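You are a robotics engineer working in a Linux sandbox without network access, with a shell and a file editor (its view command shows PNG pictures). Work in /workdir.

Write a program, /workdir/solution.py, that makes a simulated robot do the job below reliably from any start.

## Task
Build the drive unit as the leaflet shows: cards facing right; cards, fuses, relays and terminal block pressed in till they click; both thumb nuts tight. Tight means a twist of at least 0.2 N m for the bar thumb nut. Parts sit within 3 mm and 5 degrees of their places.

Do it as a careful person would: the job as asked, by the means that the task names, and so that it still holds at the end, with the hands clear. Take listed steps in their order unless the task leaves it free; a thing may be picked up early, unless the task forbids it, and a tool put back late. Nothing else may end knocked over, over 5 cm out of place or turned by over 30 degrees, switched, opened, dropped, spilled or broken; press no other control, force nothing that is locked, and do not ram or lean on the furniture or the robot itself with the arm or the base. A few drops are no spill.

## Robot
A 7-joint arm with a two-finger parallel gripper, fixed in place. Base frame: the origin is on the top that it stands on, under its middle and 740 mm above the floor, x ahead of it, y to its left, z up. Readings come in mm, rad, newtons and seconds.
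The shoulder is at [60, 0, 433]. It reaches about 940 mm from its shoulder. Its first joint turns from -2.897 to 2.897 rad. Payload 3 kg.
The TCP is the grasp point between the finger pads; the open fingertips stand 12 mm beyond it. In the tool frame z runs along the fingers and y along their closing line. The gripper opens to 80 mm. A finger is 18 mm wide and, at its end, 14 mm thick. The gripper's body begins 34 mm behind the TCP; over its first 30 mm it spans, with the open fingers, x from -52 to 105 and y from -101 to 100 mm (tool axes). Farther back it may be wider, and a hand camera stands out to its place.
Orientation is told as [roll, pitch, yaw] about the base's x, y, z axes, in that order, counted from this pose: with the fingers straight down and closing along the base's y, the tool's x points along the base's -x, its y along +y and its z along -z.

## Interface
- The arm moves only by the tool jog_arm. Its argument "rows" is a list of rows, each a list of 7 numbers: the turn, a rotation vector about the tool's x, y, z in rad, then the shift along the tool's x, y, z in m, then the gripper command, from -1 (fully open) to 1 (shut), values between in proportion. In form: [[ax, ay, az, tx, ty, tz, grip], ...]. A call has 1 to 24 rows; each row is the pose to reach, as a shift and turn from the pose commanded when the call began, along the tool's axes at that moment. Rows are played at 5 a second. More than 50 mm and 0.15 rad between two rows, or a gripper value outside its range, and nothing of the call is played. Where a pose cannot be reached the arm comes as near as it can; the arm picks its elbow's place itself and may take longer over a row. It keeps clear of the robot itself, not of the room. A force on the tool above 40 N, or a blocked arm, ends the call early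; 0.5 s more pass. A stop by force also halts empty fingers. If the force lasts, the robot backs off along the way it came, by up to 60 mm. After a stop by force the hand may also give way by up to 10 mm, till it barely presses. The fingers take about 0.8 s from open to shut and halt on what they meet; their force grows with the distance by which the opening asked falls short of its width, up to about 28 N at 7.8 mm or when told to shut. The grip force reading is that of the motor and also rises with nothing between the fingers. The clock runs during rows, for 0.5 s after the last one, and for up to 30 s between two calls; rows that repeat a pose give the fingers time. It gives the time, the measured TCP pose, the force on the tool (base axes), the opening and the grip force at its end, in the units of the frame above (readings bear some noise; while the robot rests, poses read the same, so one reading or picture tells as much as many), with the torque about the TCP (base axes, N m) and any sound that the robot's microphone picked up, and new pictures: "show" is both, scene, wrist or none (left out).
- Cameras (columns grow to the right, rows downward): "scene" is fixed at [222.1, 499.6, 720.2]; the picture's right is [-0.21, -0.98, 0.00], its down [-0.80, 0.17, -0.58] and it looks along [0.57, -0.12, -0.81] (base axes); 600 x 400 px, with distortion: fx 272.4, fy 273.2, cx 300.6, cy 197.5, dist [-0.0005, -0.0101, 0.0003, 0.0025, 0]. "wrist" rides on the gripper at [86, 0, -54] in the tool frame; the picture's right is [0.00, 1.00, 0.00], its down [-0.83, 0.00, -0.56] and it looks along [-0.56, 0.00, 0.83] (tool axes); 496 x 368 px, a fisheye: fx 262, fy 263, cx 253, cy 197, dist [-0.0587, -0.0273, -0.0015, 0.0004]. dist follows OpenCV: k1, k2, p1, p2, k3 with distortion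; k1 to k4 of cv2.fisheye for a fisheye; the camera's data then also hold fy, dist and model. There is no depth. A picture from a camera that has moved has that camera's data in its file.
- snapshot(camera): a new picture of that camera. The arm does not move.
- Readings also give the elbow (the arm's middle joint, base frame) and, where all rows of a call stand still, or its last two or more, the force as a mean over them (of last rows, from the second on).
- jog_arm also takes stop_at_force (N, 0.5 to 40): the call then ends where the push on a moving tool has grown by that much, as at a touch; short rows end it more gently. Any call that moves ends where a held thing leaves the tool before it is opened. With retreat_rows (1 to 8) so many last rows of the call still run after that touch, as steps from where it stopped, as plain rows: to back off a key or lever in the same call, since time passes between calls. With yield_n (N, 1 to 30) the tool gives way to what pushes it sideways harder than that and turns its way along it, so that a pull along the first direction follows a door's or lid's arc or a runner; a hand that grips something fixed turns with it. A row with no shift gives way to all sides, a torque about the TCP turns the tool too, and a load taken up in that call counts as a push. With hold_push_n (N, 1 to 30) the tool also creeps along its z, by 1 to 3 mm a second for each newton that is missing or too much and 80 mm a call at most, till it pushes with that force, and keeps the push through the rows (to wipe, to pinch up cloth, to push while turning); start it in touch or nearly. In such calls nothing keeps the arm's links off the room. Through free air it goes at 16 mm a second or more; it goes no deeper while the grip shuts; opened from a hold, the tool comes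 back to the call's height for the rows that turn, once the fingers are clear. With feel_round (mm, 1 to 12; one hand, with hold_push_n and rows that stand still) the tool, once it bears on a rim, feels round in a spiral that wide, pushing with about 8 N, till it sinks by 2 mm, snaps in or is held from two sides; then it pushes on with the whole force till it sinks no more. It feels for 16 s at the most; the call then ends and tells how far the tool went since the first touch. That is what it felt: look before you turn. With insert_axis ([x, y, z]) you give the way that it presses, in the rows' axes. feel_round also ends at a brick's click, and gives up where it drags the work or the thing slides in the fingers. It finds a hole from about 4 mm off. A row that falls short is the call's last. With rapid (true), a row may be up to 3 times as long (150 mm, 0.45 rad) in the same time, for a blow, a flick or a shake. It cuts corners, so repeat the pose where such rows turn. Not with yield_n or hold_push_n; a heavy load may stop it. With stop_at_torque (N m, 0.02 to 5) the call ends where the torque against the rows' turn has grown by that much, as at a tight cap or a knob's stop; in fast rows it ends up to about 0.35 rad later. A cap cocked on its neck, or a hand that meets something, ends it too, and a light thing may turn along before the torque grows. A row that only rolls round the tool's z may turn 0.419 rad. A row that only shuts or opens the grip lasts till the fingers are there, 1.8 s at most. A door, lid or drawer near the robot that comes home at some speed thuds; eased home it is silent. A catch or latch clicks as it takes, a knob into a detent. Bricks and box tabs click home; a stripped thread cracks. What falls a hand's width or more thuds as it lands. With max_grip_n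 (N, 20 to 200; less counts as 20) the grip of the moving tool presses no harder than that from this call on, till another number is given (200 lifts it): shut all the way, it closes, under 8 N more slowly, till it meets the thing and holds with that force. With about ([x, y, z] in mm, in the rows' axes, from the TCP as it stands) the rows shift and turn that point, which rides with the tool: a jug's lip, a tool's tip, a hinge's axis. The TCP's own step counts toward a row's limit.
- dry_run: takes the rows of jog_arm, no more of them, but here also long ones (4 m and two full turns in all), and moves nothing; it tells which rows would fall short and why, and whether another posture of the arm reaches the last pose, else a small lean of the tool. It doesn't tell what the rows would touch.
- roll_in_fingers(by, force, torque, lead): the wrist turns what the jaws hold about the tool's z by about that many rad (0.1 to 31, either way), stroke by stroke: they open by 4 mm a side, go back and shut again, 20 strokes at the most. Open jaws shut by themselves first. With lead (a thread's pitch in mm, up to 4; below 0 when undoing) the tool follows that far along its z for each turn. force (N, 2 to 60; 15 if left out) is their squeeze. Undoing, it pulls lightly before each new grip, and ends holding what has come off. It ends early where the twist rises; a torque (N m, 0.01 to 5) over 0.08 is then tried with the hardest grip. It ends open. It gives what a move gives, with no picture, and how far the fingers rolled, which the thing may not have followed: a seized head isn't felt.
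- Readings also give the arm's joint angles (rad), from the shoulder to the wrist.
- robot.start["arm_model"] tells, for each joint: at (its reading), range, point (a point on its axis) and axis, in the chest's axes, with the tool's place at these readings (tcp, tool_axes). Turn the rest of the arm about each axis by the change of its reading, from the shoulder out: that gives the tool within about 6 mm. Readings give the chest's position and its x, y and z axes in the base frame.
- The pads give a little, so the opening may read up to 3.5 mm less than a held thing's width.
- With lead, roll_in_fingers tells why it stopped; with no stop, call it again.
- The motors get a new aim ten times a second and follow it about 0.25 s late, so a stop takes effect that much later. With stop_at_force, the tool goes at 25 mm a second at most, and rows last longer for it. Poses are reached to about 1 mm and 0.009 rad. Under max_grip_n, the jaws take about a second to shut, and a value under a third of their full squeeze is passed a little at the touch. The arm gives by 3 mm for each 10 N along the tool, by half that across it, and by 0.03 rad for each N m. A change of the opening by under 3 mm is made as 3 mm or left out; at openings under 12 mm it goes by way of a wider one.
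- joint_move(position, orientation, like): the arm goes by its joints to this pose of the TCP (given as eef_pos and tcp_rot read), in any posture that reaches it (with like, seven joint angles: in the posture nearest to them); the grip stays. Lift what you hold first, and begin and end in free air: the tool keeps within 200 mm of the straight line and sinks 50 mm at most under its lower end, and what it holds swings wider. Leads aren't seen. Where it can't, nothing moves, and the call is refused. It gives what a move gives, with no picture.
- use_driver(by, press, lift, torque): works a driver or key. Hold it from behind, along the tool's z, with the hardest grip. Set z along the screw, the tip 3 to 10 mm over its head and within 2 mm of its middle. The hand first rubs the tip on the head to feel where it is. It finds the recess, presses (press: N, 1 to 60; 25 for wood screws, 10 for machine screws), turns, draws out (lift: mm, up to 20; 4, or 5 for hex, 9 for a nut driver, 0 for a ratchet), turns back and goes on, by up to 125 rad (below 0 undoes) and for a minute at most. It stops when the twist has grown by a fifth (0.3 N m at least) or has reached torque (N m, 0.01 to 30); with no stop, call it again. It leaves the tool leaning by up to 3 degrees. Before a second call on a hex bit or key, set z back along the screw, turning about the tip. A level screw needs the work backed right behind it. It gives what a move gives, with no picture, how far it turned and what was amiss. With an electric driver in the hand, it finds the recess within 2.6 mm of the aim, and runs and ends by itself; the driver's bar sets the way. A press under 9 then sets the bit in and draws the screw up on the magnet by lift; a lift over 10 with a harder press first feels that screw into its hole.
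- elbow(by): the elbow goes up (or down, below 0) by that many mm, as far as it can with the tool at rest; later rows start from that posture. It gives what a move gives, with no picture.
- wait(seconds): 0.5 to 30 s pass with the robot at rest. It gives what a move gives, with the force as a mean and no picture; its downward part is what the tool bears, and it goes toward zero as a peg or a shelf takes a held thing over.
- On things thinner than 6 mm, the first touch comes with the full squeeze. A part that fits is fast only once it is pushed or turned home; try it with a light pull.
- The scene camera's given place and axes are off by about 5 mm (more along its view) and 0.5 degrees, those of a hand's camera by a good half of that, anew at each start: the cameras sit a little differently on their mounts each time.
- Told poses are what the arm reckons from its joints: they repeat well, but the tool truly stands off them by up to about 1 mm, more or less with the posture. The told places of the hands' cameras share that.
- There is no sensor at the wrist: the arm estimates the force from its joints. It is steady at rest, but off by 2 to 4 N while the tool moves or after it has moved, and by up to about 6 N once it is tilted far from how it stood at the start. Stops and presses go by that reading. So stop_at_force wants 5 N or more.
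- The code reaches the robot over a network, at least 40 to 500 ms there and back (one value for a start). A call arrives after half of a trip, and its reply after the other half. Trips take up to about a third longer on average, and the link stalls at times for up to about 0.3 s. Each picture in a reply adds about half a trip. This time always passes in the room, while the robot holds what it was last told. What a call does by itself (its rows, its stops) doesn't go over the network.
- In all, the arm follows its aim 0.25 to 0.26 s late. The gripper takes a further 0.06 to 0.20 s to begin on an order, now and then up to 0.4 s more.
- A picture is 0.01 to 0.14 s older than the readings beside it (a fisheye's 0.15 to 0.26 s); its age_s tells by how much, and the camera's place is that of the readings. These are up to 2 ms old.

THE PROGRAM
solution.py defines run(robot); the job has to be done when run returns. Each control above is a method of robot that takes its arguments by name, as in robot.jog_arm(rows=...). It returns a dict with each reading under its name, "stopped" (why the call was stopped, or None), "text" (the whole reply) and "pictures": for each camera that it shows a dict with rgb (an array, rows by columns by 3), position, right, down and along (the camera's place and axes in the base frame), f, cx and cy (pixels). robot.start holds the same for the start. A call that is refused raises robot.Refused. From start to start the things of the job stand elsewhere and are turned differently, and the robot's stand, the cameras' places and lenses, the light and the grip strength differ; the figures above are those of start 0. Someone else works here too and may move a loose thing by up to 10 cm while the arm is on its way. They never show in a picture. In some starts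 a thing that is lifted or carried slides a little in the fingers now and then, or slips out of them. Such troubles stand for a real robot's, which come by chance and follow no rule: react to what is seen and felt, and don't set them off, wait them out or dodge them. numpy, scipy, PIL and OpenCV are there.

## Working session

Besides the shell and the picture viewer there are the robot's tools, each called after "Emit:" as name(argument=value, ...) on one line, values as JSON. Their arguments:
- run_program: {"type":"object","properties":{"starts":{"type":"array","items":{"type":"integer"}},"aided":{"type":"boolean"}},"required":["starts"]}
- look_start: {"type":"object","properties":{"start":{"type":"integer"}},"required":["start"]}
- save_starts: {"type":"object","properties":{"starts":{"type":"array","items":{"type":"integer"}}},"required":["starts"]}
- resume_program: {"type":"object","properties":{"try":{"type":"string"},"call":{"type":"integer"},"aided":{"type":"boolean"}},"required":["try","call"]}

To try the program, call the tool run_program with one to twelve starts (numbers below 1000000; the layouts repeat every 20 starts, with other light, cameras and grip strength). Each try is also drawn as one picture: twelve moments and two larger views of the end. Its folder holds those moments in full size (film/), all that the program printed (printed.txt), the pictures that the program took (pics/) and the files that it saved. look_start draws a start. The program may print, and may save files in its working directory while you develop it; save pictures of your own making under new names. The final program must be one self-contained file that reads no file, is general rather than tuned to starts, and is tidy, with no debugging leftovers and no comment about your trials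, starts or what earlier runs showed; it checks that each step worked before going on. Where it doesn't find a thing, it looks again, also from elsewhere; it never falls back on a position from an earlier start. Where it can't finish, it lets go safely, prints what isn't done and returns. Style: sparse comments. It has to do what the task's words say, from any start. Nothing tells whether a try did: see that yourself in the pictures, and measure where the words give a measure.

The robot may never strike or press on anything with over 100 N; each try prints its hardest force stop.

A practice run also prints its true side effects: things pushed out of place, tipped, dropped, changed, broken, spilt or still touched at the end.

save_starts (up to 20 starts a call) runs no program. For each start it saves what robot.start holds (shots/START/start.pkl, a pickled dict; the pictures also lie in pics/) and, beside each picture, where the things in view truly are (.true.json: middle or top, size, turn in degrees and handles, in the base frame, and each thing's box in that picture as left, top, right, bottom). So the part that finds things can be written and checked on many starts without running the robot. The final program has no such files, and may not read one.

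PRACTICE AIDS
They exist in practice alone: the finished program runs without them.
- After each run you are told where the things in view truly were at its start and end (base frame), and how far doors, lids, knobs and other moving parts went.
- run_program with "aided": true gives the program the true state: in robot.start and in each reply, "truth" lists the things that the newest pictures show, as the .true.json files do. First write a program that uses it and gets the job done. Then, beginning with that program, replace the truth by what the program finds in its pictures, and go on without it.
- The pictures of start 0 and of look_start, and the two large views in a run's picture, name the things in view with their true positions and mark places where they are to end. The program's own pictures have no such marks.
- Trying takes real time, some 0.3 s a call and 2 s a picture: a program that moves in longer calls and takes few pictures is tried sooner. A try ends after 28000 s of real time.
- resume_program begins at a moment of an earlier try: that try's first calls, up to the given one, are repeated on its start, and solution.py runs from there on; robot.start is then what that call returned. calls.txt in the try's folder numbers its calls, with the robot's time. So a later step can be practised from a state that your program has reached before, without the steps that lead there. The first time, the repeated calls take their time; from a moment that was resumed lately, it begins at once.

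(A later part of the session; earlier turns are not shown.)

```bash
cd /workdir/dev; cat job.py
```

```text
# ---------------------------------------------------------------- the job

SHIFTED = (2, 2, 1, .004, .004, .015)
STANCES = [frame(turn=np.radians(turn)) for turn in ((0, 0, 0), (90, 0, 0), (-90, 0, 0), (0, 90, 0), (0, -90, 0), (180, 0, 0))]
EIGHTHS = np.arange(8) * np.pi / 4
NUDGES = [(0, 0), (.9, 0), (-.9, 0), (0, 0), (0, .9), (0, -.9), (0, 0), (1.6, 0), (-1.6, 0)]


class Job:
    def __init__(self, robot):
        self.arm = Arm(robot)
        self.lenses = {camera: Lens(picture) for camera, picture in robot.start['pictures'].items()}
        self.mount = np.eye(4)
        self.board = Thing('kit board', board_solids(), None, at())
        self.chassis = Thing('chassis', chassis_solids(), self.board, at())
        self.leaflet = Thing('leaflet', BEHIND_BOARD, self.board, at())
        self.parts = [Part(kind, self.board, home, seat) for kind, home, seat in LEAFLET]
        self.grasp = self.grip_doubt = None
        self.detour = False

    @property
    def things(self):
        return [self.board, self.chassis] + [part for part in self.parts if not part.lost]

    def others(self, thing):
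        return [other for other in self.things if other is not thing]

    def relief(self, without=None):
        return Relief(self.board, self.others(without) + [self.leaflet])

    def route(self, relief, start, goal, part=None, grasp=None):
        points = hand_points(round(self.arm.width))[::5]
        if part:
            points = np.vstack([points, apply(inv(grasp.pose), part.hull)])
        return relief.route(start, goal, points)

    def go(self, goal):
        held = next((part for part in self.parts if part.carrier is self.arm), None)
        self.arm.follow(self.route(self.relief(held), self.arm.pose, goal, held, self.grasp))

    # ------------------------------------------------------------ looking

    def look(self):
        picture = self.arm.stay(show='wrist')['pictures']['wrist']
        return View(picture, self.lenses['wrist'], self.mount, Thing('hand', hand_mask(self.arm.width), None, self.arm.pose))

    def confirm(self, part, view):
        """Refines a part's pose; False, with all as it was, if the picture does not show it there."""
        doubts = [Doubt(part, part.spread), Doubt(self.board, SHIFTED), Doubt(self.chassis, SHIFTED)]
        fit([view], self.things, doubts[:1], (4,))
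        fit([view], self.things, doubts, (2, 1))
        outline = support(view, self.others(part), part)[0]
        near = np.linalg.norm(doubts[0].shift[:3]) < 2.5
        if outline > .48 or near and Evidence(view, self.others(part)).likeness(part) > .3:
            return True
        for doubt in doubts:
            doubt.thing.local = doubt.expected
        return False

    def find_kit(self):
        cloud = surface(self.things, ('board', 'deck', 'yellow'))
        evidence = [Evidence(View(self.arm.reply['pictures']['scene'], self.lenses['scene']), [])]
        self.arm.shift((0, 0, max(340 - self.arm.pose[2, 3], 0)))
        for bearing in (None, 0, .8, -.8, 1.6, -1.6):
            if bearing is None:
                guess, _ = search(evidence, cloud, scatter((350, 0, 0), 600, 30000), (50, 50, 0, 0, 0, .3))
                bearing = np.arctan2(guess[1, 3], guess[0, 3])
            self.arm.follow([at(yaw=bearing) @ at(420, 0, 340) @ DOWN])
            view = self.look()
            evidence.append(Evidence(view, []))
            self.board.pose, _ = search(evidence, cloud, scatter((350, 0, 0), 600, 30000), (50, 50, 0, 0, 0, .3))
            fit([view], self.things, [Doubt(self.board, (20, 20, 2, .005, .005, .1))], (4, 4, 2))
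            ahead = apply(inv(view.camera), self.chassis.pose[:3, 3])
            if ahead[2] > .7 * np.linalg.norm(ahead) and support(view, self.others(self.chassis), self.chassis)[0] > .55:
                return
        raise Trouble('the kit was not found')

    def calibrate(self):
        """Finds how the wrist camera sits on the hand from views of the chassis from several sides."""
        sightings = []
        for x, y, yaw in ((0, -60, 90), (60, -10, 0), (0, 40, -90), (-100, 0, 0)):
            with contextlib.suppress(Trouble):
                self.go(self.chassis.pose @ at(x, y, 170, np.radians(yaw)) @ DOWN)
                view = self.look()
                self.chassis.local = at()
                H = fit([view], self.things, [Doubt(self.chassis, (8, 8, 5, .02, .02, .05))], (4, 2, 1))
                sightings.append((view.camera, self.chassis.pose, H))
        if len(sightings) < 3:
            raise Trouble('the chassis could not be looked at')
        level = levelled(self.board.pose)
        H = np.diag(np.array([3, 3, 3, .005, .005, .005, 20, 20, .3, .001, .001, .1]) ** -2)
        g = np.zeros(12)
        for camera, pose, information in sightings:
            J = np.c_[-adjoint(inv(pose) @ camera), np.eye(6)]
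            weight = inv(inv(information) + np.diag(np.square([.3, .3, .3, .001, .001, .001])))
            H, g = H + J.T @ weight @ J, g + J.T @ weight @ twist_of(inv(level) @ pose)
        mount, chassis = np.linalg.solve(H, g).reshape(2, 6)
        self.mount = moved(mount)
        self.board.pose, self.chassis.local = level @ moved(chassis), at()

    def lose(self, part):
        part.hand_to(self.board)
        part.lost, part.stuck = True, False

    def look_at(self, point, height, side):
        """A view from above a point, with the hand turned to that side (rad) as nearly as the arm can."""
        relief, bearing = self.relief(), np.arctan2(point[1], point[0] - 60)
        shifts = sorted(itertools.product((0, .8, -.8, 1.6, -1.6), (0, 50, -60, -120), (0, 70, -70, 140, -140)),
                        key=lambda shift: np.linalg.norm(np.multiply(shift, (90, 1, 1))))
        poses = [at(*point[:2], height, bearing + side + turn) @ at(x, y) @ DOWN for turn, x, y in shifts]
        poses = [pose for pose, margin in zip(poses, self.arm.postures(poses)[1])
                 if margin > .15 and relief.room(pose, self.arm.width) > 0]
        for pose in poses[:12]:
            if self.arm.can_follow(self.route(relief, self.arm.pose, pose)):
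                self.go(pose)
                view = self.look()
                fit([view], self.things, [Doubt(self.board, SHIFTED), Doubt(self.chassis, SHIFTED)], (2,))
                return view
        raise Trouble('there is no place to look from')

    def hunt(self, part):
        """Finds a lost part: looks round from high up, and closely at whatever has its colours."""
        self.lose(part)
        relief, last = Relief(self.board, self.things), part.centre
        evidence, passed = [], []

        def gather(point, height, side):
            evidence.append(Evidence(self.look_at(point, height, side), self.things + [self.leaflet]))

        for x, y, side in ((0, 0, 0), (0, 0, 1.5), (0, -90, -1.5), (130, 0, 0), (-130, 0, 0), (0, 70, 1.5)):
            with contextlib.suppress(Trouble):
                middle = last + self.board.pose[:3, :3] @ (x, y, 0)
                gather(middle, 230, side)
                rough, quality = sweep(evidence, relief, part, middle, 160, STANCES, passed)
                print('   hunt', quality, twist_of(inv(self.board.pose) @ rough))
                if quality > .2:
                    centre = apply(rough, part.middle)
                    gather(centre, 140, side - .7)
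                    gather(centre, 140, side + .7)
                    if self.make_out(part, centre, evidence[-2:], relief):
                        return
                    passed.append(centre)
        part.stuck = True
        raise Trouble('it was not found')

    def make_out(self, part, centre, evidence, relief):
        """Settles how a sighted part lies; False if no pose matches the pictures."""
        before, views = part.pose, [e.view for e in evidence]
        home, seat = self.board.pose @ part.home, self.chassis.pose @ part.seat
        resting = [sweep(evidence, relief, part, centre, 20, [stance])[0] for stance in STANCES]
        propped, _ = search(evidence, surface([part]), np.repeat(resting, 5, 0), (8, 8, 8, .5, .5, .5))
        pushed = at(*(apply(propped, part.middle) - apply(home, part.middle))[:2]) @ home
        trials = []
        for start in (home, pushed, seat, propped, *resting):
            part.pose = start
            if np.linalg.norm((part.centre - centre)[:2]) < 40:
                gap = apply(part.local, part.hull)[:, 2].min()
                flat = start is not propped and part.kind.rest != 'holder' and min(abs(gap), abs(gap - FLOOR)) < 1
                part.leaning = not (flat or start is home or start is pushed)
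                for scales in ((4, 2), (2, 1)):
                    fit(views, self.things + [part], [Doubt(part, part.spread)], scales)
                part.pose = max(part.twins(range(360)), key=lambda pose: nearness(pose, before) - 10 * abs(pose[2, 1]))
                colour = np.mean([e.likeness(part) for e in evidence])
                trials.append((part.pose, part.leaning, colour, .02 * nearness(part.pose, before) - .03 * part.leaning))
        poses, leaning, colours, odds = zip(*trials or [(before, False, -2, 0)])
        outlines = np.mean([support(view, self.things, part, poses) for view in views], 0)
        best = np.argmax(outlines + .05 * np.array(colours) + odds)
        part.lost = outlines[best] < .1 or outlines[best] + .3 * colours[best] < .35
        part.pose, part.leaning = before if part.lost else poses[best], leaning[best]
        if not part.lost and np.linalg.norm(part.centre - apply(seat, part.middle)) < 3:
            part.carrier, part.local = self.chassis, part.seat
        print('   hunted', outlines, np.array(colours), best, part.lost, twist_of(inv(self.board.pose) @ poses[best]))
        return not part.lost

    def take_stock(self, part):
        """Checks on the loose parts round this one; one of them may have been put in the hand's way."""
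        for other in self.things[2:]:
            if other is not part and other.carrier is self.board and np.linalg.norm(other.centre - part.centre) < 170:
                if not self.confirm(other, self.look_at(other.centre, 120, 0)):
                    self.hunt(other)

    # ------------------------------------------------------------ taking

    def usable(self, relief, pose, choices, play):
        """Those of the grasps that have room and reach at this pose of the part, with their costs added to."""
        fitting = {}
        for grasp, cost in choices.items():
            tool = pose @ grasp.pose
            if tool[2, 2] < -.5 and relief.room(tool, grasp.width + TIGHT) > 0:
                fitting[grasp] = cost + 6 / max(relief.room(tool, grasp.width + play), .5)
        if not fitting:
            return {}
        margins = self.arm.postures([raised(pose @ grasp.pose, z) for grasp in fitting for z in (0, 55)])[1]
        return {grasp: fitting[grasp] + 12 * max(.3 - margin, 0)
                for grasp, margin in zip(fitting, margins.reshape(-1, 2).min(1)) if margin > 0}

    def choose_grasp(self, part, relief, origin, target, choices):
        """The easiest of the grasps with which the part can be carried from the origin to the target, or None."""
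        for grasp in sorted(choices, key=choices.get)[:20]:
            source = origin @ grasp.pose
            carry = self.route(relief, source, target @ grasp.pose, part, grasp)
            if self.arm.postures(carry)[1].min() > .02 and self.arm.can_follow(
                    self.route(relief, self.arm.pose, source)[::2] + [source] + carry):
                return grasp
        return None

    def pick(self, part, grasp):
        planned = part.pose
        opening = self.relief(part).opening(planned @ grasp.pose, grasp.width, 10)
        self.arm.jaws(opening)
        for height in (60, 22):
            goal = raised(part.pose @ grasp.pose, height)
            self.go(goal) if height > 30 else self.arm.gently(goal)
            part.lost = not self.confirm(part, self.look())
            if part.lost or part.distance(planned) > 8:
                raise Trouble('it is not where it was')
        goal = part.pose @ grasp.pose
        self.arm.settle(raised(goal, 22), 1.8)
        self.arm.gently(raised(goal, .3))
        self.arm.settle(goal, .7)
        self.grasp = grasp
        self.arm.jaws(0)
        if not self.gripping():
            self.arm.jaws(opening)
            raise Trouble('the fingers did not close on it')
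        part.hand_to(self.arm)
        part.local = moved(twist_of(part.local @ grasp.pose) * (1, 0, 1, 0, 1, 0)) @ inv(grasp.pose)
        self.expect_in_hand(part, part.leaning)
        self.arm.gently(raised(self.arm.pose, 20), 20)

    def gripping(self):
        return abs(self.arm.width + 1 - self.grasp.width) < 3

    def expect_in_hand(self, part, upset):
        along, slide = (1, 1.5) if upset else (1, .3) if part.kind is FUSE else (.3, .6)
        swing = .08 if upset else .04 if part.kind.rest == 'holder' else .01
        self.grip_doubt = Doubt(part, (along, 1.2, slide, .01, swing, .012), self.arm.pose)

    def track(self, part, base, view):
        """Refines where the base is and how the part sits in the fingers, in which it may have slid down."""
        doubt, expected = self.grip_doubt, self.grip_doubt.expected
        fit([view], self.things, [Doubt(base, SHIFTED), doubt], (4, 2, 1))
        steady = part.pose
        part.local = at(y=(part.local - expected)[1, 3]) @ expected
        slid = [raised(part.pose, -slide) for slide in np.arange(0, 15, 1.2)]
        best = np.argmax(support(view, self.others(part), part, slid))
        if best:
            part.pose = slid[best]
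            doubt.expected = part.local
            fit([view], self.things, [Doubt(base, SHIFTED), doubt], (2, 1))
            before, after = support(view, self.others(part), part, [steady, part.pose])
            if after > max(before + .02, .1):
                return
        part.pose, doubt.expected = steady, expected

    # ------------------------------------------------------------ placing

    def align(self, part, base, place, entry):
        """Brings the held part to just over its place, by what the camera sees of both."""
        heights = apply(place, part.hull)[:, 2]
        feet = part.hull[heights < heights.min() + 1]

        def over(height):
            return base.pose @ raised(place, height) @ inv(part.local)

        self.go(over(entry + 50))
        self.arm.gently(over(entry + 14))
        for attempt in range(5):
            aimed = over(entry + 3)
            self.track(part, base, self.look())
            held = apply(part.local, feet)
            self.arm.settle(over(entry + 3), .5 if attempt else 1.8, held)
            if attempt and abs(apply(over(entry + 3), held) - apply(aimed, held))[:, :2].max() < .8:
                return

    def lower(self, part, base, place, entry, catch=0):
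        """Lowers the held part in short steps till it clicks or bears on something; returns the height left."""
        def left():
            return (inv(base.pose) @ part.pose - place)[2, 3]

        up, rest = base.pose[:3, 2], self.arm.push
        for _ in range(70):
            height, load = left(), self.arm.push - rest
            limit = 9 if not catch else 12 if self.arm.clicked or height > 9 else catch if height > 2.5 else 32
            if load > limit or height < -16:
                self.arm.shift(max(load - 2, 0) * .3 * up)
                came_free = left() < height - 1.5
                if came_free and height > 0 and not self.arm.clicked:
                    continue
                break
            step = 1.5 if load > 8 else 2 if height > entry - 3 else np.clip(height / 3, 2, 7)
            aim = self.arm.toward(base.pose @ raised(place, height) @ inv(part.local)) if load < 5 else self.arm.pose
            self.arm.follow([frame(-step * up) @ aim])
        return height

    def let_go(self, part, base, place):
        self.arm.jaws(self.relief(part).opening(base.pose @ place @ inv(part.local), self.grasp.width, 6))
        part.carrier, part.local, part.leaning = base, place, place[2, 2] < .9
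        self.arm.gently(raised(self.arm.pose, 25), 15)

    def set_down(self, part, spot, anyhow=False):
        self.align(part, self.board, spot, 14 if part.kind.rest == 'holder' and spot[2, 2] > .9 else 4)
        if self.lower(part, self.board, spot, 14) > 4 and not anyhow:
            self.expect_in_hand(part, True)
            raise Trouble('it did not go down')
        self.let_go(part, self.board, spot)

    def insert(self, part):
        kind = part.kind
        sideways = (inv(part.local)[:3, :2] @ NUDGES[part.blocked % len(NUDGES)])[:2]
        place = part.seat @ at(*sideways)
        self.arm.clicked = False
        self.align(part, self.chassis, place, kind.entry)
        height = self.lower(part, self.chassis, place, kind.entry, kind.catch)
        if not self.arm.clicked and height > (2.5 if kind.catch else kind.entry - 3):
            part.blocked += 1
            self.expect_in_hand(part, True)
            raise Trouble('it did not go in')
        if kind is NUT:
            part.carrier, part.local = self.chassis, part.seat
            return self.run_down(42)
        self.let_go(part, self.chassis, part.seat)
        if not self.arm.clicked and (kind.catch or height > 2):
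            self.press(part)
        elif not self.arm.clicked:
            self.check_seat(part)

    def check_seat(self, part):
        view = self.look()
        fit([view], self.things, [Doubt(self.chassis, SHIFTED)], (2, 1))
        seated, *proud = support(view, self.others(part), part, [raised(part.pose, z) for z in (0, 4, 8, 12)])
        if seated < max(*proud, .15):
            self.lose(part)
            raise Trouble('it does not sit in its place')

    def press(self, part):
        """Pushes a part that stands in its socket home with the shut fingers, and feels how deep it is."""
        relief, top = self.relief(part), part.pose @ at(z=part.hull[:, 2].max() + 12)
        poses = [top @ at(yaw=yaw) @ DOWN for yaw in EIGHTHS]
        margins = self.arm.postures(poses)[1]
        goal = poses[np.argmax([min(relief.room(pose, 0), 4) + 10 * min(margin, .2) for pose, margin in zip(poses, margins)])]
        self.go(raised(goal, part.kind.entry + 25))
        self.arm.jaws(0)
        self.arm.settle(raised(goal, part.kind.entry + 6), 1)
        probe = Thing('top', part.solids, self.arm, inv(goal) @ part.pose)
        height = self.lower(probe, self.chassis, part.seat, part.kind.entry, max(part.kind.catch, 15))
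        if not self.arm.clicked and abs(height) > 2:
            part.local, part.leaning = part.seat @ at(z=max(height, 0)), True
            part.hand_to(self.board)
            part.blocked += 1
            raise Trouble('it did not go home')
        self.arm.gently(raised(self.arm.pose, 25), 15)

    def run_down(self, angle):
        """Spins a nut down its stud in strokes that the last joint can make alone; ends open above it."""
        arm = self.arm
        for _ in range(14):
            reply = arm.call('roll_in_fingers', by=max(min(angle, 1.7 - arm.wrist), .2), force=25, torque=.25, lead=1)
            angle -= reply['fingers rolled']
            arm.opening = arm.width
            arm.jaws(max(arm.width, 38))
            if reply['stopped'] or angle < .5:
                break
            arm.roll(-3.1 - arm.wrist)
        arm.shift((0, 0, 22))

    def tighten(self, nut):
        """Turns the nut on with the hardest grip and measures the twist that it takes."""
        arm = self.arm
        for _ in range(4):
            arm.roll(-1 - arm.wrist)
            idle = np.mean([arm.roll(.07) for _ in range(4)])
            fit([self.look()], self.things, [Doubt(self.chassis, SHIFTED), Doubt(nut, (.5, .5, 3, .005, .005, .01))], (4, 2, 1))
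            goal = at(*nut.pose[:3, 3], unfolded(arm.pose)[6]) @ at(z=18.5) @ DOWN
            arm.settle(raised(goal, 22), 1.8)
            arm.gently(goal)
            arm.settle(goal, .7)
            arm.jaws(0)
            if not self.gripping():
                self.lose(nut)
                raise Trouble('it is not on its stud')
            twists = []
            while len(twists) < 12 and max(twists, default=0) < .5:
                twists.append(arm.roll(.07) - idle)
            print('   twists', idle, np.round(twists, 2), nut.local[:3, 3] - nut.seat[:3, 3])
            if max(twists) > .27:
                return self.let_go(nut, self.chassis, nut.seat)
            self.run_down(12)
        raise Trouble('it did not come tight')

    def beds(self, part, stances):
        """Poses of the part on bare stretches of the board, those near it and in easy reach first."""
        points = self.relief(part).clearings(np.linalg.norm(np.ptp(part.hull, axis=0)) / 2 + 15)
        world = apply(self.board.pose, points)
        effort = abs(np.linalg.norm(world, axis=1) - 550) + .7 * np.linalg.norm(world - part.centre, axis=1)
        spots = [at(*point, yaw) @ stance @ frame(-part.middle)
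                 for point in points[np.argsort(effort)[:5]] for stance in stances for yaw in EIGHTHS]
        return [raised(spot, FLOOR - apply(spot, part.hull)[:, 2].min()) for spot in spots]

    def stands(self, part):
        """Poses on the board in which the part can be left upright."""
        if part.kind.rest == 'floor':
            return self.beds(part, STANCES[:1])
        loose = [other.centre for other in self.things[2:] if other is not part and other.carrier is self.board]
        return [at(*peer.home[:3, 3], yaw) for yaw in (0, np.pi) for peer in self.parts if peer.kind.rest == part.kind.rest
                and all(np.linalg.norm((centre - apply(self.board.pose, peer.home[:3, 3]))[:2]) > 45 for centre in loose)]

    def fetch(self, part):
        """Gets the part into the hand in a grasp that suits its seat, or else moves it a step nearer to that."""
        relief, seat, every = self.relief(part), self.chassis.pose @ part.seat, grasps(part.kind)
        straight = {grasp: cost for grasp, cost in every.items() if grasp.pose[2, 2] < -.999}
        wanted = self.usable(relief, seat, straight if part.kind is NUT else every, 6)
        for origin in part.twins(FUSE.rolls) if part.kind is FUSE else [part.pose]:
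            grasp = self.choose_grasp(part, relief, origin, seat, self.usable(relief, origin, wanted, 10))
            if grasp:
                part.pose, self.detour = origin, False
                return self.pick(part, grasp)
        first = self.usable(relief, part.pose, every, 10)
        for spots in (self.stands(part), self.beds(part, STANCES[:5])) if first else ():
            onward = {}
            for spot in spots:
                place = self.board.pose @ spot
                if self.usable(relief, place, wanted, 10):
                    choices = self.usable(relief, place, every, 6)
                    shared = {grasp: cost + choices[grasp] for grasp, cost in first.items() if grasp in choices}
                    grasp = self.choose_grasp(part, relief, part.pose, place, shared)
                    if grasp:
                        self.detour = True
                        self.pick(part, grasp)
                        return self.set_down(part, spot)
                    onward.update(choices)
            wanted = {**wanted, **onward}
        part.stuck = True
        raise Trouble('there is no way to take it')

    def put_back(self, part, anyhow=False):
        relief, held = self.relief(part), {Grasp(inv(part.local), self.grasp.width): 0}
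        for spot in self.stands(part) + self.beds(part, STANCES):
            if self.usable(relief, self.board.pose @ spot, held, 6):
                return self.set_down(part, spot, anyhow)
        raise Trouble('there is no place to put it down')

    def recover(self, part):
        """Gets the hand clear after trouble, with the part if it is still held."""
        self.arm.stay()
        if part.carrier is self.arm and not self.gripping():
            self.lose(part)
        if part.carrier is not self.arm and self.arm.opening == 0:
            self.arm.jaws(self.arm.width + 8)
        self.arm.gently(raised(self.arm.pose, np.clip(170 - self.arm.pose[2, 3], 0, 50)), 20)

    def advance(self, part):
        """Takes a part on from wherever it is; True once it is fitted."""
        if part.carrier is self.arm and (self.detour or part.blocked in (3, 6, 9)):
            self.put_back(part)
        if part.lost or part.stuck:
            self.hunt(part)
        if part.carrier is self.board:
            self.fetch(part)
        if part.carrier is self.board:
            return False
        if part.carrier is self.arm:
            self.insert(part)
        elif part.kind is not NUT:
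            self.press(part)
        if part.kind is NUT:
            self.tighten(part)
        return True

    def install(self, part):
        """Fits a part, mending what goes wrong on the way; False if it has to be left."""
        patience, fitted = 10, False
        while patience > 0 and not fitted:
            patience -= 1
            try:
                fitted = self.advance(part)
            except Trouble as trouble:
                print(f'{part.name}: {trouble}')
                with contextlib.suppress(Trouble):
                    self.recover(part)
                    if part.carrier is self.board and not (part.lost or part.stuck):
                        self.take_stock(part)
                patience -= 4 * part.stuck
        for anyhow in (False, False, True):
            if part.carrier is self.arm:
                with contextlib.suppress(Trouble):
                    self.put_back(part, anyhow)
                with contextlib.suppress(Trouble):
                    self.recover(part)
        with contextlib.suppress(Trouble):
            self.withdraw()
        return fitted

    def withdraw(self):
        self.board.local, self.chassis.local = levelled(self.board.local), levelled(self.chassis.local)
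        self.go(self.chassis.pose @ at(0, -20, 190) @ DOWN)
        self.arm.straighten()


def run(robot):
    job = Job(robot)
    left = list(job.parts)
    try:
        job.find_kit()
        job.calibrate()
        *inside, bar, left_nut, right_nut = job.parts
        for stage in (inside, [bar], [left_nut, right_nut]):
            for part in stage * 2:
                if part in left and job.install(part):
                    left.remove(part)
            if any(part in left for part in stage):
                raise Trouble('a part could not be fitted')
        print('The drive unit is built.')
    except Trouble as trouble:
        print(f'Stopped, as {trouble}. Not fitted: {", ".join(part.name for part in left)}.')
```

```bash
cd /workdir/dev; cat core.py model.py
```

```text
import contextlib
import functools
import itertools
from dataclasses import dataclass

import cv2
import numpy as np
from scipy import ndimage, sparse
from scipy.linalg import block_diag
from scipy.sparse.linalg import splu
from scipy.spatial.transform import Rotation


# ---------------------------------------------------------------- geometry (mm, rad)

def frame(p=(0, 0, 0), turn=(0, 0, 0)):
    T = np.eye(4)
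    T[:3, :3] = Rotation.from_rotvec(turn).as_matrix()
    T[:3, 3] = p
    return T


def at(x=0, y=0, z=0, yaw=0):
    return frame((x, y, z), (0, 0, yaw))


def moved(twist):
    return frame(twist[:3], twist[3:])


def twist_of(T):
    return np.r_[T[:3, 3], Rotation.from_matrix(T[:3, :3]).as_rotvec()]


def apply(T, P):
    return np.asarray(P) @ T[:3, :3].T + T[:3, 3]


def adjoint(T):
    """Carries a twist in the frame T over to the frame that T is given in."""
    R = T[:3, :3]
    return np.block([[R, np.cross(np.eye(3), T[:3, 3]) @ R], [0 * R, R]])


def raised(T, dz):
    return at(z=dz) @ T


def nearness(A, B):
    """3 for poses that are turned alike, -1 for those half a turn apart."""
    return np.trace(A[:3, :3].T @ B[:3, :3])


def levelled(T):
    return at(*T[:2, 3], 0, np.arctan2(T[1, 0], T[0, 0]))


inv = np.linalg.inv
DOWN = frame(turn=(0, np.pi, 0))


class Solid:
    """A box, or a cylinder along `axis`, with holes through it."""

    def __init__(self, x, y, z, paint=None, holes=(), axis=None):
        self.lo, self.hi = np.array([x, y, z], np.float32).T
        self.axis, self.holes, self.paint = axis, holes, paint
        ticks = [np.linspace(a, b, 2 + int((b - a) / 25)) for a, b in zip(self.lo, self.hi)]
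        self.hull = np.stack(np.meshgrid(*ticks), -1).reshape(-1, 3)

    def crossing(self, eye, ray):
        """Distances at which rays enter and leave, and the faces there."""
        spans = []
        for k in range(3) if self.axis is None else [self.axis]:
            a, b = (self.lo[k] - eye[k]) / ray[k], (self.hi[k] - eye[k]) / ray[k]
            spans.append((np.minimum(a, b), np.maximum(a, b)))
        if self.axis is not None:
            i, j = (k for k in range(3) if k != self.axis)
            off, radius = eye - (self.lo + self.hi) / 2, (self.hi[i] - self.lo[i]) / 2
            a, b = ray[i] ** 2 + ray[j] ** 2, off[i] * ray[i] + off[j] * ray[j]
            root = b * b - a * (off[i] ** 2 + off[j] ** 2 - radius ** 2)
            root = np.sign(root) * np.sqrt(abs(root))
            spans.append(((-b - root) / a, (root - b) / a))
        enter = functools.reduce(np.maximum, (s[0] for s in spans))
        leave = functools.reduce(np.minimum, (s[1] for s in spans))
        face_in = sum((s[0] == enter) * np.int16(k) for k, s in enumerate(spans) if k)
        face_out = sum((s[1] == leave) * np.int16(k) for k, s in enumerate(spans) if k)
        return enter, leave, face_in, face_out

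    def hit(self, eye, ray):
        enter, leave, face, _ = self.crossing(eye, ray)
        for hole in self.holes:
            start, end, _, wall = hole.crossing(eye, ray)
            inside = (start <= enter + .01) & (enter < end)
            enter, face = np.where(inside, end + .01, enter), np.where(inside, wall + 3, face)
        return np.where((enter < leave) & (enter > 0), enter, np.inf), face


def span(middle, size):
    return middle - size / 2, middle + size / 2


def block(x, y, sx, sy, z, paint=None, holes=()):
    return Solid(span(x, sx), span(y, sy), z, paint, holes)


def disc(x, y, diameter, z, paint=None, holes=()):
    return Solid(span(x, diameter), span(y, diameter), z, paint, holes, axis=2)


def pocket(x, y, sx, sy, wall, z, paint):
    return block(x, y, sx + 2 * wall, sy + 2 * wall, z, paint, [block(x, y, sx, sy, z)])


# ---------------------------------------------------------------- cameras

class Lens:
    def __init__(self, picture):
        self.f = np.array([picture['f'], picture.get('fy', picture['f'])])
        self.c = np.array([picture['cx'], picture['cy']])
        self.k = np.r_[picture.get('dist', ()), np.zeros(5)]
        self.fisheye = picture.get('model') == 'fisheye'
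        self.shape = picture['rgb'].shape[:2]

    def bend(self, angle):
        s, k = angle * angle, self.k
        return 1 + s * (k[0] + s * (k[1] + s * (k[2] + s * k[3])))

    def project(self, P):
        xy, z, k = P[..., :2], P[..., 2:], self.k
        r = np.linalg.norm(xy, axis=-1, keepdims=True) + 1e-9
        if self.fisheye:
            angle = np.arctan2(r, z)
            flat = xy / r * angle * self.bend(np.minimum(angle, 1.3))
        else:
            xy = xy / np.maximum(z, r / 2.5)
            s = (xy * xy).sum(-1, keepdims=True)
            flat = xy * (1 + s * (k[0] + s * (k[1] + s * k[4])) + 2 * xy @ k[[3, 2], None]) + s * k[[3, 2]]
        return flat * self.f + self.c

    def rays(self, uv):
        flat = (uv - self.c) / self.f
        r = np.linalg.norm(flat, axis=-1, keepdims=True) + 1e-9
        angle = r
        for _ in range(12):
            angle = r / self.bend(np.minimum(angle, 1.3))
        return np.concatenate([flat / r * np.sin(angle), np.cos(angle)], -1)

    @functools.lru_cache(None)
    def grid(self, scale):
        """Four rays for each pixel of the picture shrunk by `scale`, on a turned grid."""
        v, u = np.mgrid[:self.shape[0] // scale * 2, :self.shape[1] // scale * 2]
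        uv = np.stack([u + v % 2 / 2 - .25, v - u % 2 / 2 + .25], -1)
        rays = self.rays((uv + .5) * scale / 2 - .5)
        return np.ascontiguousarray(np.moveaxis(rays, -1, 0), np.float32)


def render(lens, bodies, scale, window):
    """Range and face number along each ray; bodies are (solids, pose in the camera's frame)."""
    rays = lens.grid(scale)[:, window[1] * 2:window[3] * 2, window[0] * 2:window[2] * 2]
    depth = np.full(rays.shape[1:], 1e4, np.float32)
    label = np.zeros(rays.shape[1:], np.int32)
    number = 0
    for solids, pose in bodies:
        eye, back = inv(pose)[:3, 3].astype(np.float32), pose[:3, :3].T.astype(np.float32)
        for solid in solids:
            number += 1
            uv = (lens.project(apply(pose, solid.hull)) / scale - window[:2]) * 2
            u0, v0 = np.maximum(uv.min(0) - 6, 0).astype(int)
            u1, v1 = np.minimum(uv.max(0) + 8, depth.shape[::-1]).astype(int)
            if u1 <= u0 or v1 <= v0:
                continue
            part = np.s_[v0:v1, u0:u1]
            with np.errstate(all='ignore'):
                far, face = solid.hit(eye, np.tensordot(back, rays[:, v0:v1, u0:u1], 1))
            nearer = far < depth[part]
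            np.copyto(depth[part], far, where=nearer)
            np.copyto(label[part], face + 8 * number, where=nearer)
    return depth, label, rays


class Match:
    """A window of a picture, explained by the faces of bodies.

    Each face takes whatever smooth colour fits best, so only the outlines count.
    """

    def __init__(self, lens, rgb, bodies, scale, window):
        self.lens, self.scale = lens, scale
        height, width = (n // scale for n in lens.shape)
        left, top = np.clip(window[:2] // scale, 0, (width - 4, height - 4)).astype(int)
        right, bottom = np.clip(window[2:] // scale, (left + 4, top + 4), (width, height)).astype(int)
        image = cv2.GaussianBlur(rgb.astype(np.float32), (0, 0), .55 * scale)
        image = cv2.resize(image[:height * scale, :width * scale], (width, height), interpolation=cv2.INTER_AREA)
        self.image = image[top:bottom, left:right]
        self.depth, self.label, self.rays = render(lens, bodies, scale, np.array([left, top, right, bottom]))
        paints = [None] + [solid.paint for solids, _ in bodies for solid in solids]
        masked = np.array([paint == 'mask' for paint in paints])[self.label // 8] | (self.rays[2] < np.cos(1.02))
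        self.masked = cv2.dilate(np.uint8(masked), np.ones((9, 9), np.uint8)) > 0

    def edges(self):
        """Rows of column, row, direction, the faces on both sides, the solid in front, and the point on it."""
        depth, label, found = self.depth, self.label, []
        for axis in (0, 1):
            v, u = np.nonzero(np.diff(label, axis=1 - axis))
            first, second = (v, u), (v + axis, u + 1 - axis)
            gap = depth[first] - depth[second]
            front = np.where(abs(gap) < 1.5 * self.scale, label[first] > label[second], gap < 0)
            v, u = np.where(front, first, second)
            found.append(np.c_[(first[1] + second[1]) / 4 - .25, (first[0] + second[0]) / 4 - .25,
                               np.full(len(v), axis), label[first], label[second], label[v, u] // 8 - 1,
                               (self.rays[:, v, u] * depth[v, u]).T][~self.masked[v, u]])
        return np.vstack(found)

    def basis(self, face, u, v):
        """Keys and weights of a face's colour: a constant plus a coarse bilinear field."""
        u, v = np.maximum(u, 0) / 14, np.maximum(v, 0) / 14
        keys, weights = [face * 4096 + 4095], [np.ones(len(face))]
        for i, j in ((0, 0), (0, 1), (1, 0), (1, 1)):
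            keys.append(face * 4096 + (u.astype(int) + i) * 64 + v.astype(int) + j)
            weights.append(abs(1 - i - u % 1) * abs(1 - j - v % 1))
        return np.array(keys), np.array(weights)

    def design(self, v, u):
        """The keys of the face colours that show in these pixels, and their shares in each pixel."""
        taps = np.arange(-4, 6)
        bell = np.exp(-(taps - .5) ** 2 / 8)
        bell = np.outer(bell, bell).ravel() / bell.sum() ** 2
        label = np.pad(self.label, 5, 'edge')
        seen = label.ravel()[((2 * v + 5) * label.shape[1] + 2 * u + 5)[:, None] + (taps[:, None] * label.shape[1] + taps).ravel()]
        cover = sparse.csr_matrix((np.tile(bell, len(v)), seen.ravel(), np.arange(len(v) + 1) * len(bell)))
        cover = (cover @ sparse.identity(cover.shape[1], format='csr')).tocoo()
        keys, weights = self.basis(cover.col.astype(int), u[cover.row], v[cover.row])
        keys, column = np.unique(keys, return_inverse=True)
        return keys, sparse.csr_matrix(((weights * cover.data).ravel(), (np.tile(cover.row, 5), column.ravel())))

    @staticmethod
    def painter(keys, A, trust):
        """The least-squares map from pixel values to face colours."""
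        At = A.T.multiply(trust).tocsr()
        ridge = sparse.diags(np.where(keys % 4096 == 4095, .01, .3))
        solver = splu((At @ A + ridge).tocsc(), 'MMD_AT_PLUS_A', 0, options={'SymmetricMode': True})
        return lambda values: solver.solve(At @ values)

    def misfit(self, v, u):
        """What stays unexplained in these pixels, on a scale that lifts the shadows."""
        keys, A = self.design(v, u)
        colours = np.sqrt(self.image[v, u].astype(float) + 10)
        colours -= colours.mean(0)
        return ((colours - A @ self.painter(keys, A, np.ones(len(v)))(colours)) ** 2).mean(1)

    def equations(self, motion):
        """Normal equations of a step that betters the match.

        motion(points, solid numbers) tells how points move with each unknown.
        """
        edges = self.edges()
        flow = motion(edges[:, 6:], edges[:, 5].astype(int))
        live = flow.any((1, 2))
        edges, flow = edges[live], flow[live]
        if len(edges) < 12:
            return np.zeros((flow.shape[2],) * 2), np.zeros(flow.shape[2])
        points, along = edges[:, 6:], edges[:, 2].astype(int)
        slope = np.stack([self.lens.project(points + e * .01) - self.lens.project(points) for e in np.eye(3)], 2)
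        flow = np.einsum('ni,nik->nk', slope[np.arange(len(edges)), along] / .01 / self.scale, flow)

        shape = self.image.shape[:2]
        eu, ev = np.rint(edges[:, :2]).astype(int).T
        near = np.zeros(shape, np.uint8)
        near[ev, eu] = 1
        near = cv2.dilate(near, cv2.getStructuringElement(cv2.MORPH_ELLIPSE, (7, 7))) & ~self.masked[::2, ::2]
        v, u = np.nonzero(near)
        keys, A = self.design(v, u)
        colours = self.image[v, u].astype(float)
        colours -= colours.mean(0)
        trust = np.ones(len(v))
        for _ in range(2):
            painter = self.painter(keys, A, trust)
            paint = painter(colours)
            misfit = colours - A @ paint
            local = np.zeros(shape, np.float32)
            local[v, u] = (misfit ** 2).mean(1)
            local = cv2.blur(local, (5, 5))[v, u] / cv2.blur(np.float32(near), (5, 5))[v, u]
            usual = np.median(local) + 4
            used, trust = trust, 2 * usual / (usual + local)

        def colour_of(side):
            wanted, weights = self.basis(side.astype(int), edges[:, 0], edges[:, 1])
            found = np.minimum(np.searchsorted(keys, wanted), len(keys) - 1)
            return np.einsum('kn,knc->nc', weights * (keys[found] == wanted), paint[found])

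        contrast = np.clip(colour_of(edges[:, 3]) - colour_of(edges[:, 4]), -255, 255)
        row = np.full(shape, -1)
        row[v, u] = np.arange(len(v))
        du, dv = (a.ravel() for a in np.mgrid[-2:3, -2:3])
        pu, pv = eu[:, None] + du, ev[:, None] + dv
        rows = np.pad(row, 3, constant_values=-1)[pv + 3, pu + 3]
        weight = np.exp(-((pu - edges[:, :1]) ** 2 + (pv - edges[:, 1:2]) ** 2) / 2) / (4 * np.pi) * (rows >= 0)
        spread = sparse.csc_matrix((weight.ravel(), np.maximum(rows, 0).ravel(), np.arange(len(edges) + 1) * 25),
                                   (len(v), len(edges)))
        H, g = 0, 0
        for channel in range(3):
            J = spread @ (flow * contrast[:, channel, None])
            J -= A @ painter(J)
            H = H + J.T @ (J * used[:, None])
            g = g + J.T @ (misfit[:, channel] * used)
        return H / usual / 60, g / usual / 60


def rigid(pose, points):
    """How points (camera frame) of a body move with the twist of the body in its own frame."""
    R = pose[:3, :3]
    arm = points - pose[:3, 3]
    return np.concatenate([np.broadcast_to(R, (len(points), 3, 3)),
                           np.stack([np.cross(R[:, k], arm) for k in range(3)], 2)], 2)


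# ---------------------------------------------------------------- the kit

FLOOR = 8.0
DECK = 18.6
SLOTS = [-105 + 27 * k for k in range(6)]
STUDS = [(-133, 18), (58, 18)]
HOLDERS = [(-315, 58), (-263, 58), (-315, -57), (-211, 58), (-263, -57), (-211, -57)]
SIDES = (-1, 1)


def board_solids():
    solids = [block(0, -12, 699, 299, (0, FLOOR), 'board')]
    solids += [block(x, -124, 8.8, 28.8, (FLOOR, 16), 'grey') for x in (-60, 60)]
    for x in (200, 265):
        solids += [block(x, -107, 43.6, 8, (FLOOR, 15.8), 'grey')]
        solids += [block(x + 16 * i, -107 + 6.35 * j, 4.9, 3.5, (FLOOR, 20.6), 'grey') for i in SIDES for j in SIDES]
    return solids + [block(x + 3.35 * i, y, 4.1, 52, (FLOOR, 21.7), 'grey') for x, y in HOLDERS for i in SIDES]


def chassis_solids():
    solids = [block(0, 0, 295.7, 155.5, (11.6, 15.6), 'steel'), block(0, 0, 287.8, 149.8, (15.6, DECK), 'deck')]
    solids += [block(-37.5, 18 + 39 * j, 159, 3.3, (DECK, 63.8), 'steel') for j in SIDES]
    ends = [-115.7] + [x + 1.25 * i for x in SLOTS for i in SIDES] + [40.7]
    solids += [Solid(ends[k:k + 2], span(18 + 32.7 * j, 5.7), (DECK, 61.6), 'beige')
               for k in range(0, 14, 2) for j in SIDES]
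    solids += [block(x + 2.9 * i, 18, 3.1, 52, (DECK, 25.8), 'black') for x in SLOTS for i in SIDES]
    for x, y in STUDS:
        solids += [disc(x, y, 12.1, (DECK, 92), 'steel'), disc(x, y, 5.4, (92, 110.5), 'steel')]
    solids += [pocket(x, -56, 23, 29.4, 2.7, (DECK, 25.4), 'black') for x in (12, 56)]
    solids += [pocket(110, -56, 38, 15.9, 2.7, (DECK, 27.6), 'green'),
               pocket(130, 30, 17.7, 52.7, 2.5, (DECK, 34.6), 'steel'),
               disc(92, 40, 39.3, (DECK, 32.2), 'beige', [disc(92, 40, 31.2, (DECK, 32.2))])]
    for x in (-105, -45):
        solids += [block(x, -56, 40.2, 8, (DECK, 23.4), 'black')]
        solids += [block(x + 21.35 * i, -56, 2.5, 8, (DECK, 28.6), 'black') for i in SIDES]
        solids += [block(x + 15 * i, -56 + 6.95 * j, 5.9, 2.9, (DECK, 28.9), 'brass') for i in SIDES for j in SIDES]
    return solids


def card_solids(face, handle, middle):
    chips = [Solid((1, 2.8), span(25 * j, 5.8), (19, 36), 'black') for j in SIDES]
    return [block(0, 0, 2, 70, (0, 58), face), block(0, 0, 2.2, 44, (.2, 6), 'brass'), *middle, *chips,
            block(0, 0, 11.6, 39.8, (58, 71.7), handle)]


@dataclass(eq=False)
class Kind:
    """A sort of part, standing on its origin.

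    It is held at height `grip`, the fingertips `bite` beyond that, across one of `jaws` (yaw in degrees, width).
    `entry` is how far it travels from meeting its socket to being home; a catch on the way yields below `catch` N.
    """
    name: str
    solids: list
    grip: float
    bite: float
    jaws: list
    entry: float
    catch: float = 0
    rest: str = 'floor'
    rolls: tuple = (0,)
    round_about: int = None


ALL_ROUND = range(0, 180, 30)
FUSE = Kind('fuse', [Solid((-9.7, 9.7), (-4.9, 4.9), (.1, 9.9), 'beige', axis=0)]
            + [Solid(span(14.3 * i, 9.2), (-4.9, 4.9), (.1, 9.9), 'steel', axis=0) for i in SIDES],
            5, 3, [(0, 10)], 5, 15, 'cradle', (0, -8, 8, -14, 14), 0)
RELAY = Kind('relay', [block(0, 0, 21.7, 27.8, (0, 5.3), 'black'), block(0, 0, 21.3, 27.2, (5.3, 36), 'orange')],
             26, 8, [(90, 22), (0, 28)], 7, 20)
TERMINAL = Kind('terminal block', [block(0, 0, 35.7, 13.7, (0, 24), 'green')]
                + [disc(x, 0, 4.8, (24, 24.2), 'steel') for x in (-12, -4, 4, 12)],
                19, 7, [(0, 14), (90, 36)], 9, 12)
CAPACITOR = Kind('capacitor', [disc(0, 0, 29.7, (0, 46.8), 'blue'), disc(0, 0, 23.2, (46.8, 48.3), 'steel')],
                 37, 8, [(yaw, 30) for yaw in ALL_ROUND], 14, round_about=2)
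FAN = Kind('fan', [block(0, 0, 14.7, 49.7, (0, 49.6), 'black', [Solid((-7.4, 7.4), (-23.2, 23.2), (1.6, 48), axis=0)]),
                   Solid((-7, 7), (-9.8, 9.8), (15, 34.6), 'black', axis=0),
                   Solid((-.5, .5), (-23.2, 23.2), (1.6, 48), 'mask', axis=0)],
           39, 8, [(0, 50), (90, 15)], 16)
HEAT_SINK = [Solid((1, 4.4), (-18.8, 18.8), (17.5, 45.7), 'steel'),
             *[Solid((4.4, 12.1), span(5.16 * k - 18.05, 1.5), (17.5, 45.7), 'steel') for k in range(8)]]
PROCESSOR = Kind('processor card', card_solids('blue', 'red', [Solid((1, 4), (-13.8, 13.8), (18, 45.6), 'black')]),
                 69.5, 6.5, [(0, 40)], 43.5, 20, 'holder')
AXIS = Kind('axis card', card_solids('card', 'black', HEAT_SINK), 69.5, 6.5, [(0, 40)], 43.5, 20, 'holder')
BAR = Kind('clamp bar', [block(0, 0, 212.7, 21.7, (0, 7.7), 'yellow', [disc(95.5 * i, 0, 7.3, (0, 7.7)) for i in SIDES])],
           4, 2.5, [(0, 22)], 19, 0, 'blocks', (0, -2, 2))
NUT = Kind('thumb nut', [disc(0, 0, 16.9, (0, 5.5), 'brass'), disc(0, 0, 25.3, (5.5, 15.7), 'brass', [disc(0, 0, 6.4, (5.5, 15.7))])],
           11, 4.5, [(yaw, 26) for yaw in ALL_ROUND], 11, round_about=2)

# The leaflet's order: what, where the kit board holds it, and where it goes on the chassis.
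LEAFLET = [(FUSE, at(200, -107, 16), at(-105, -56, 23.6)),
           (FUSE, at(265, -107, 16), at(-45, -56, 23.6)),
           (RELAY, at(195, -47, FLOOR), at(12, -56, DECK)),
           (RELAY, at(255, -47, FLOOR), at(56, -56, DECK)),
           (TERMINAL, at(215, 18, FLOOR), at(110, -56, DECK)),
           (CAPACITOR, at(205, 88, FLOOR), at(92, 40, DECK)),
           (FAN, at(280, 88, FLOOR), at(130, 30, DECK)),
           *[(AXIS if k else PROCESSOR, frame((*HOLDERS[k], FLOOR), (0, .04, 0)), at(SLOTS[k], 18, DECK))
             for k in range(6)],
           (BAR, at(0, -124, 16), at(-37.5, 18, 92)),
           (NUT, at(315, -47, FLOOR), at(*STUDS[0], 100)),
           (NUT, at(315, 18, FLOOR), at(*STUDS[1], 100))]


# The leaflet leans back on its stand somewhere behind the board.
BEHIND_BOARD = [Solid((-260, 260), (156 + z / 2, 420), (0, z + 10), 'mask') for z in range(0, 270, 10)]


# How far (mm, rad) a resting part may be from where it is thought to be.
ON_BOARD = (4, 4, .1, .002, .002, .12)
IN_HOLDER = (2, 4, .1, .02, .02, .04)
LEANING = (4, 4, 2, .1, .1, .12)


class Thing:
    """Solids that move as one; `local` is their pose on whatever carries them."""

    def __init__(self, name, solids, carrier, local):
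        self.name, self.solids, self.carrier, self.local = name, solids, carrier, local
        self.hull = np.vstack([solid.hull for solid in solids])

    @property
    def pose(self):
        return self.carrier.pose @ self.local if self.carrier else self.local

    @pose.setter
    def pose(self, pose):
        self.local = inv(self.carrier.pose) @ pose if self.carrier else pose

    def hand_to(self, carrier):
        self.carrier, self.local = carrier, inv(carrier.pose) @ self.pose

    def lineage(self):
        return [self] + (self.carrier.lineage() if isinstance(self.carrier, Thing) else [])

    def distance(self, pose):
        """How far any of its points is from where it would be at that pose."""
        return np.linalg.norm(apply(self.pose, self.hull) - apply(pose, self.hull), axis=1).max()


class Part(Thing):
    def __init__(self, kind, board, home, seat):
        super().__init__(kind.name, kind.solids, board, home)
        self.kind, self.home, self.seat = kind, home, seat
        self.lost = self.stuck = self.leaning = False
        self.blocked = 0
        self.middle = (self.hull.min(0) + self.hull.max(0)) / 2

    @property
    def centre(self):
        return apply(self.pose, self.middle)

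    @property
    def spread(self):
        return LEANING if self.leaning else IN_HOLDER if self.kind.rest == 'holder' else ON_BOARD

    def twins(self, spins):
        """Poses that look the same as the present one; a round part is spun by these angles (degrees)."""
        axis = self.kind.round_about
        turns = [(0, 0, 0)] if axis is None else np.outer(np.radians(spins), np.eye(3)[axis])
        flips = (0,) if self.kind.rest == 'holder' else (0, np.pi)
        return [self.pose @ frame(self.middle, turn) @ frame(-self.middle) @ at(yaw=flip) for flip in flips for turn in turns]
```

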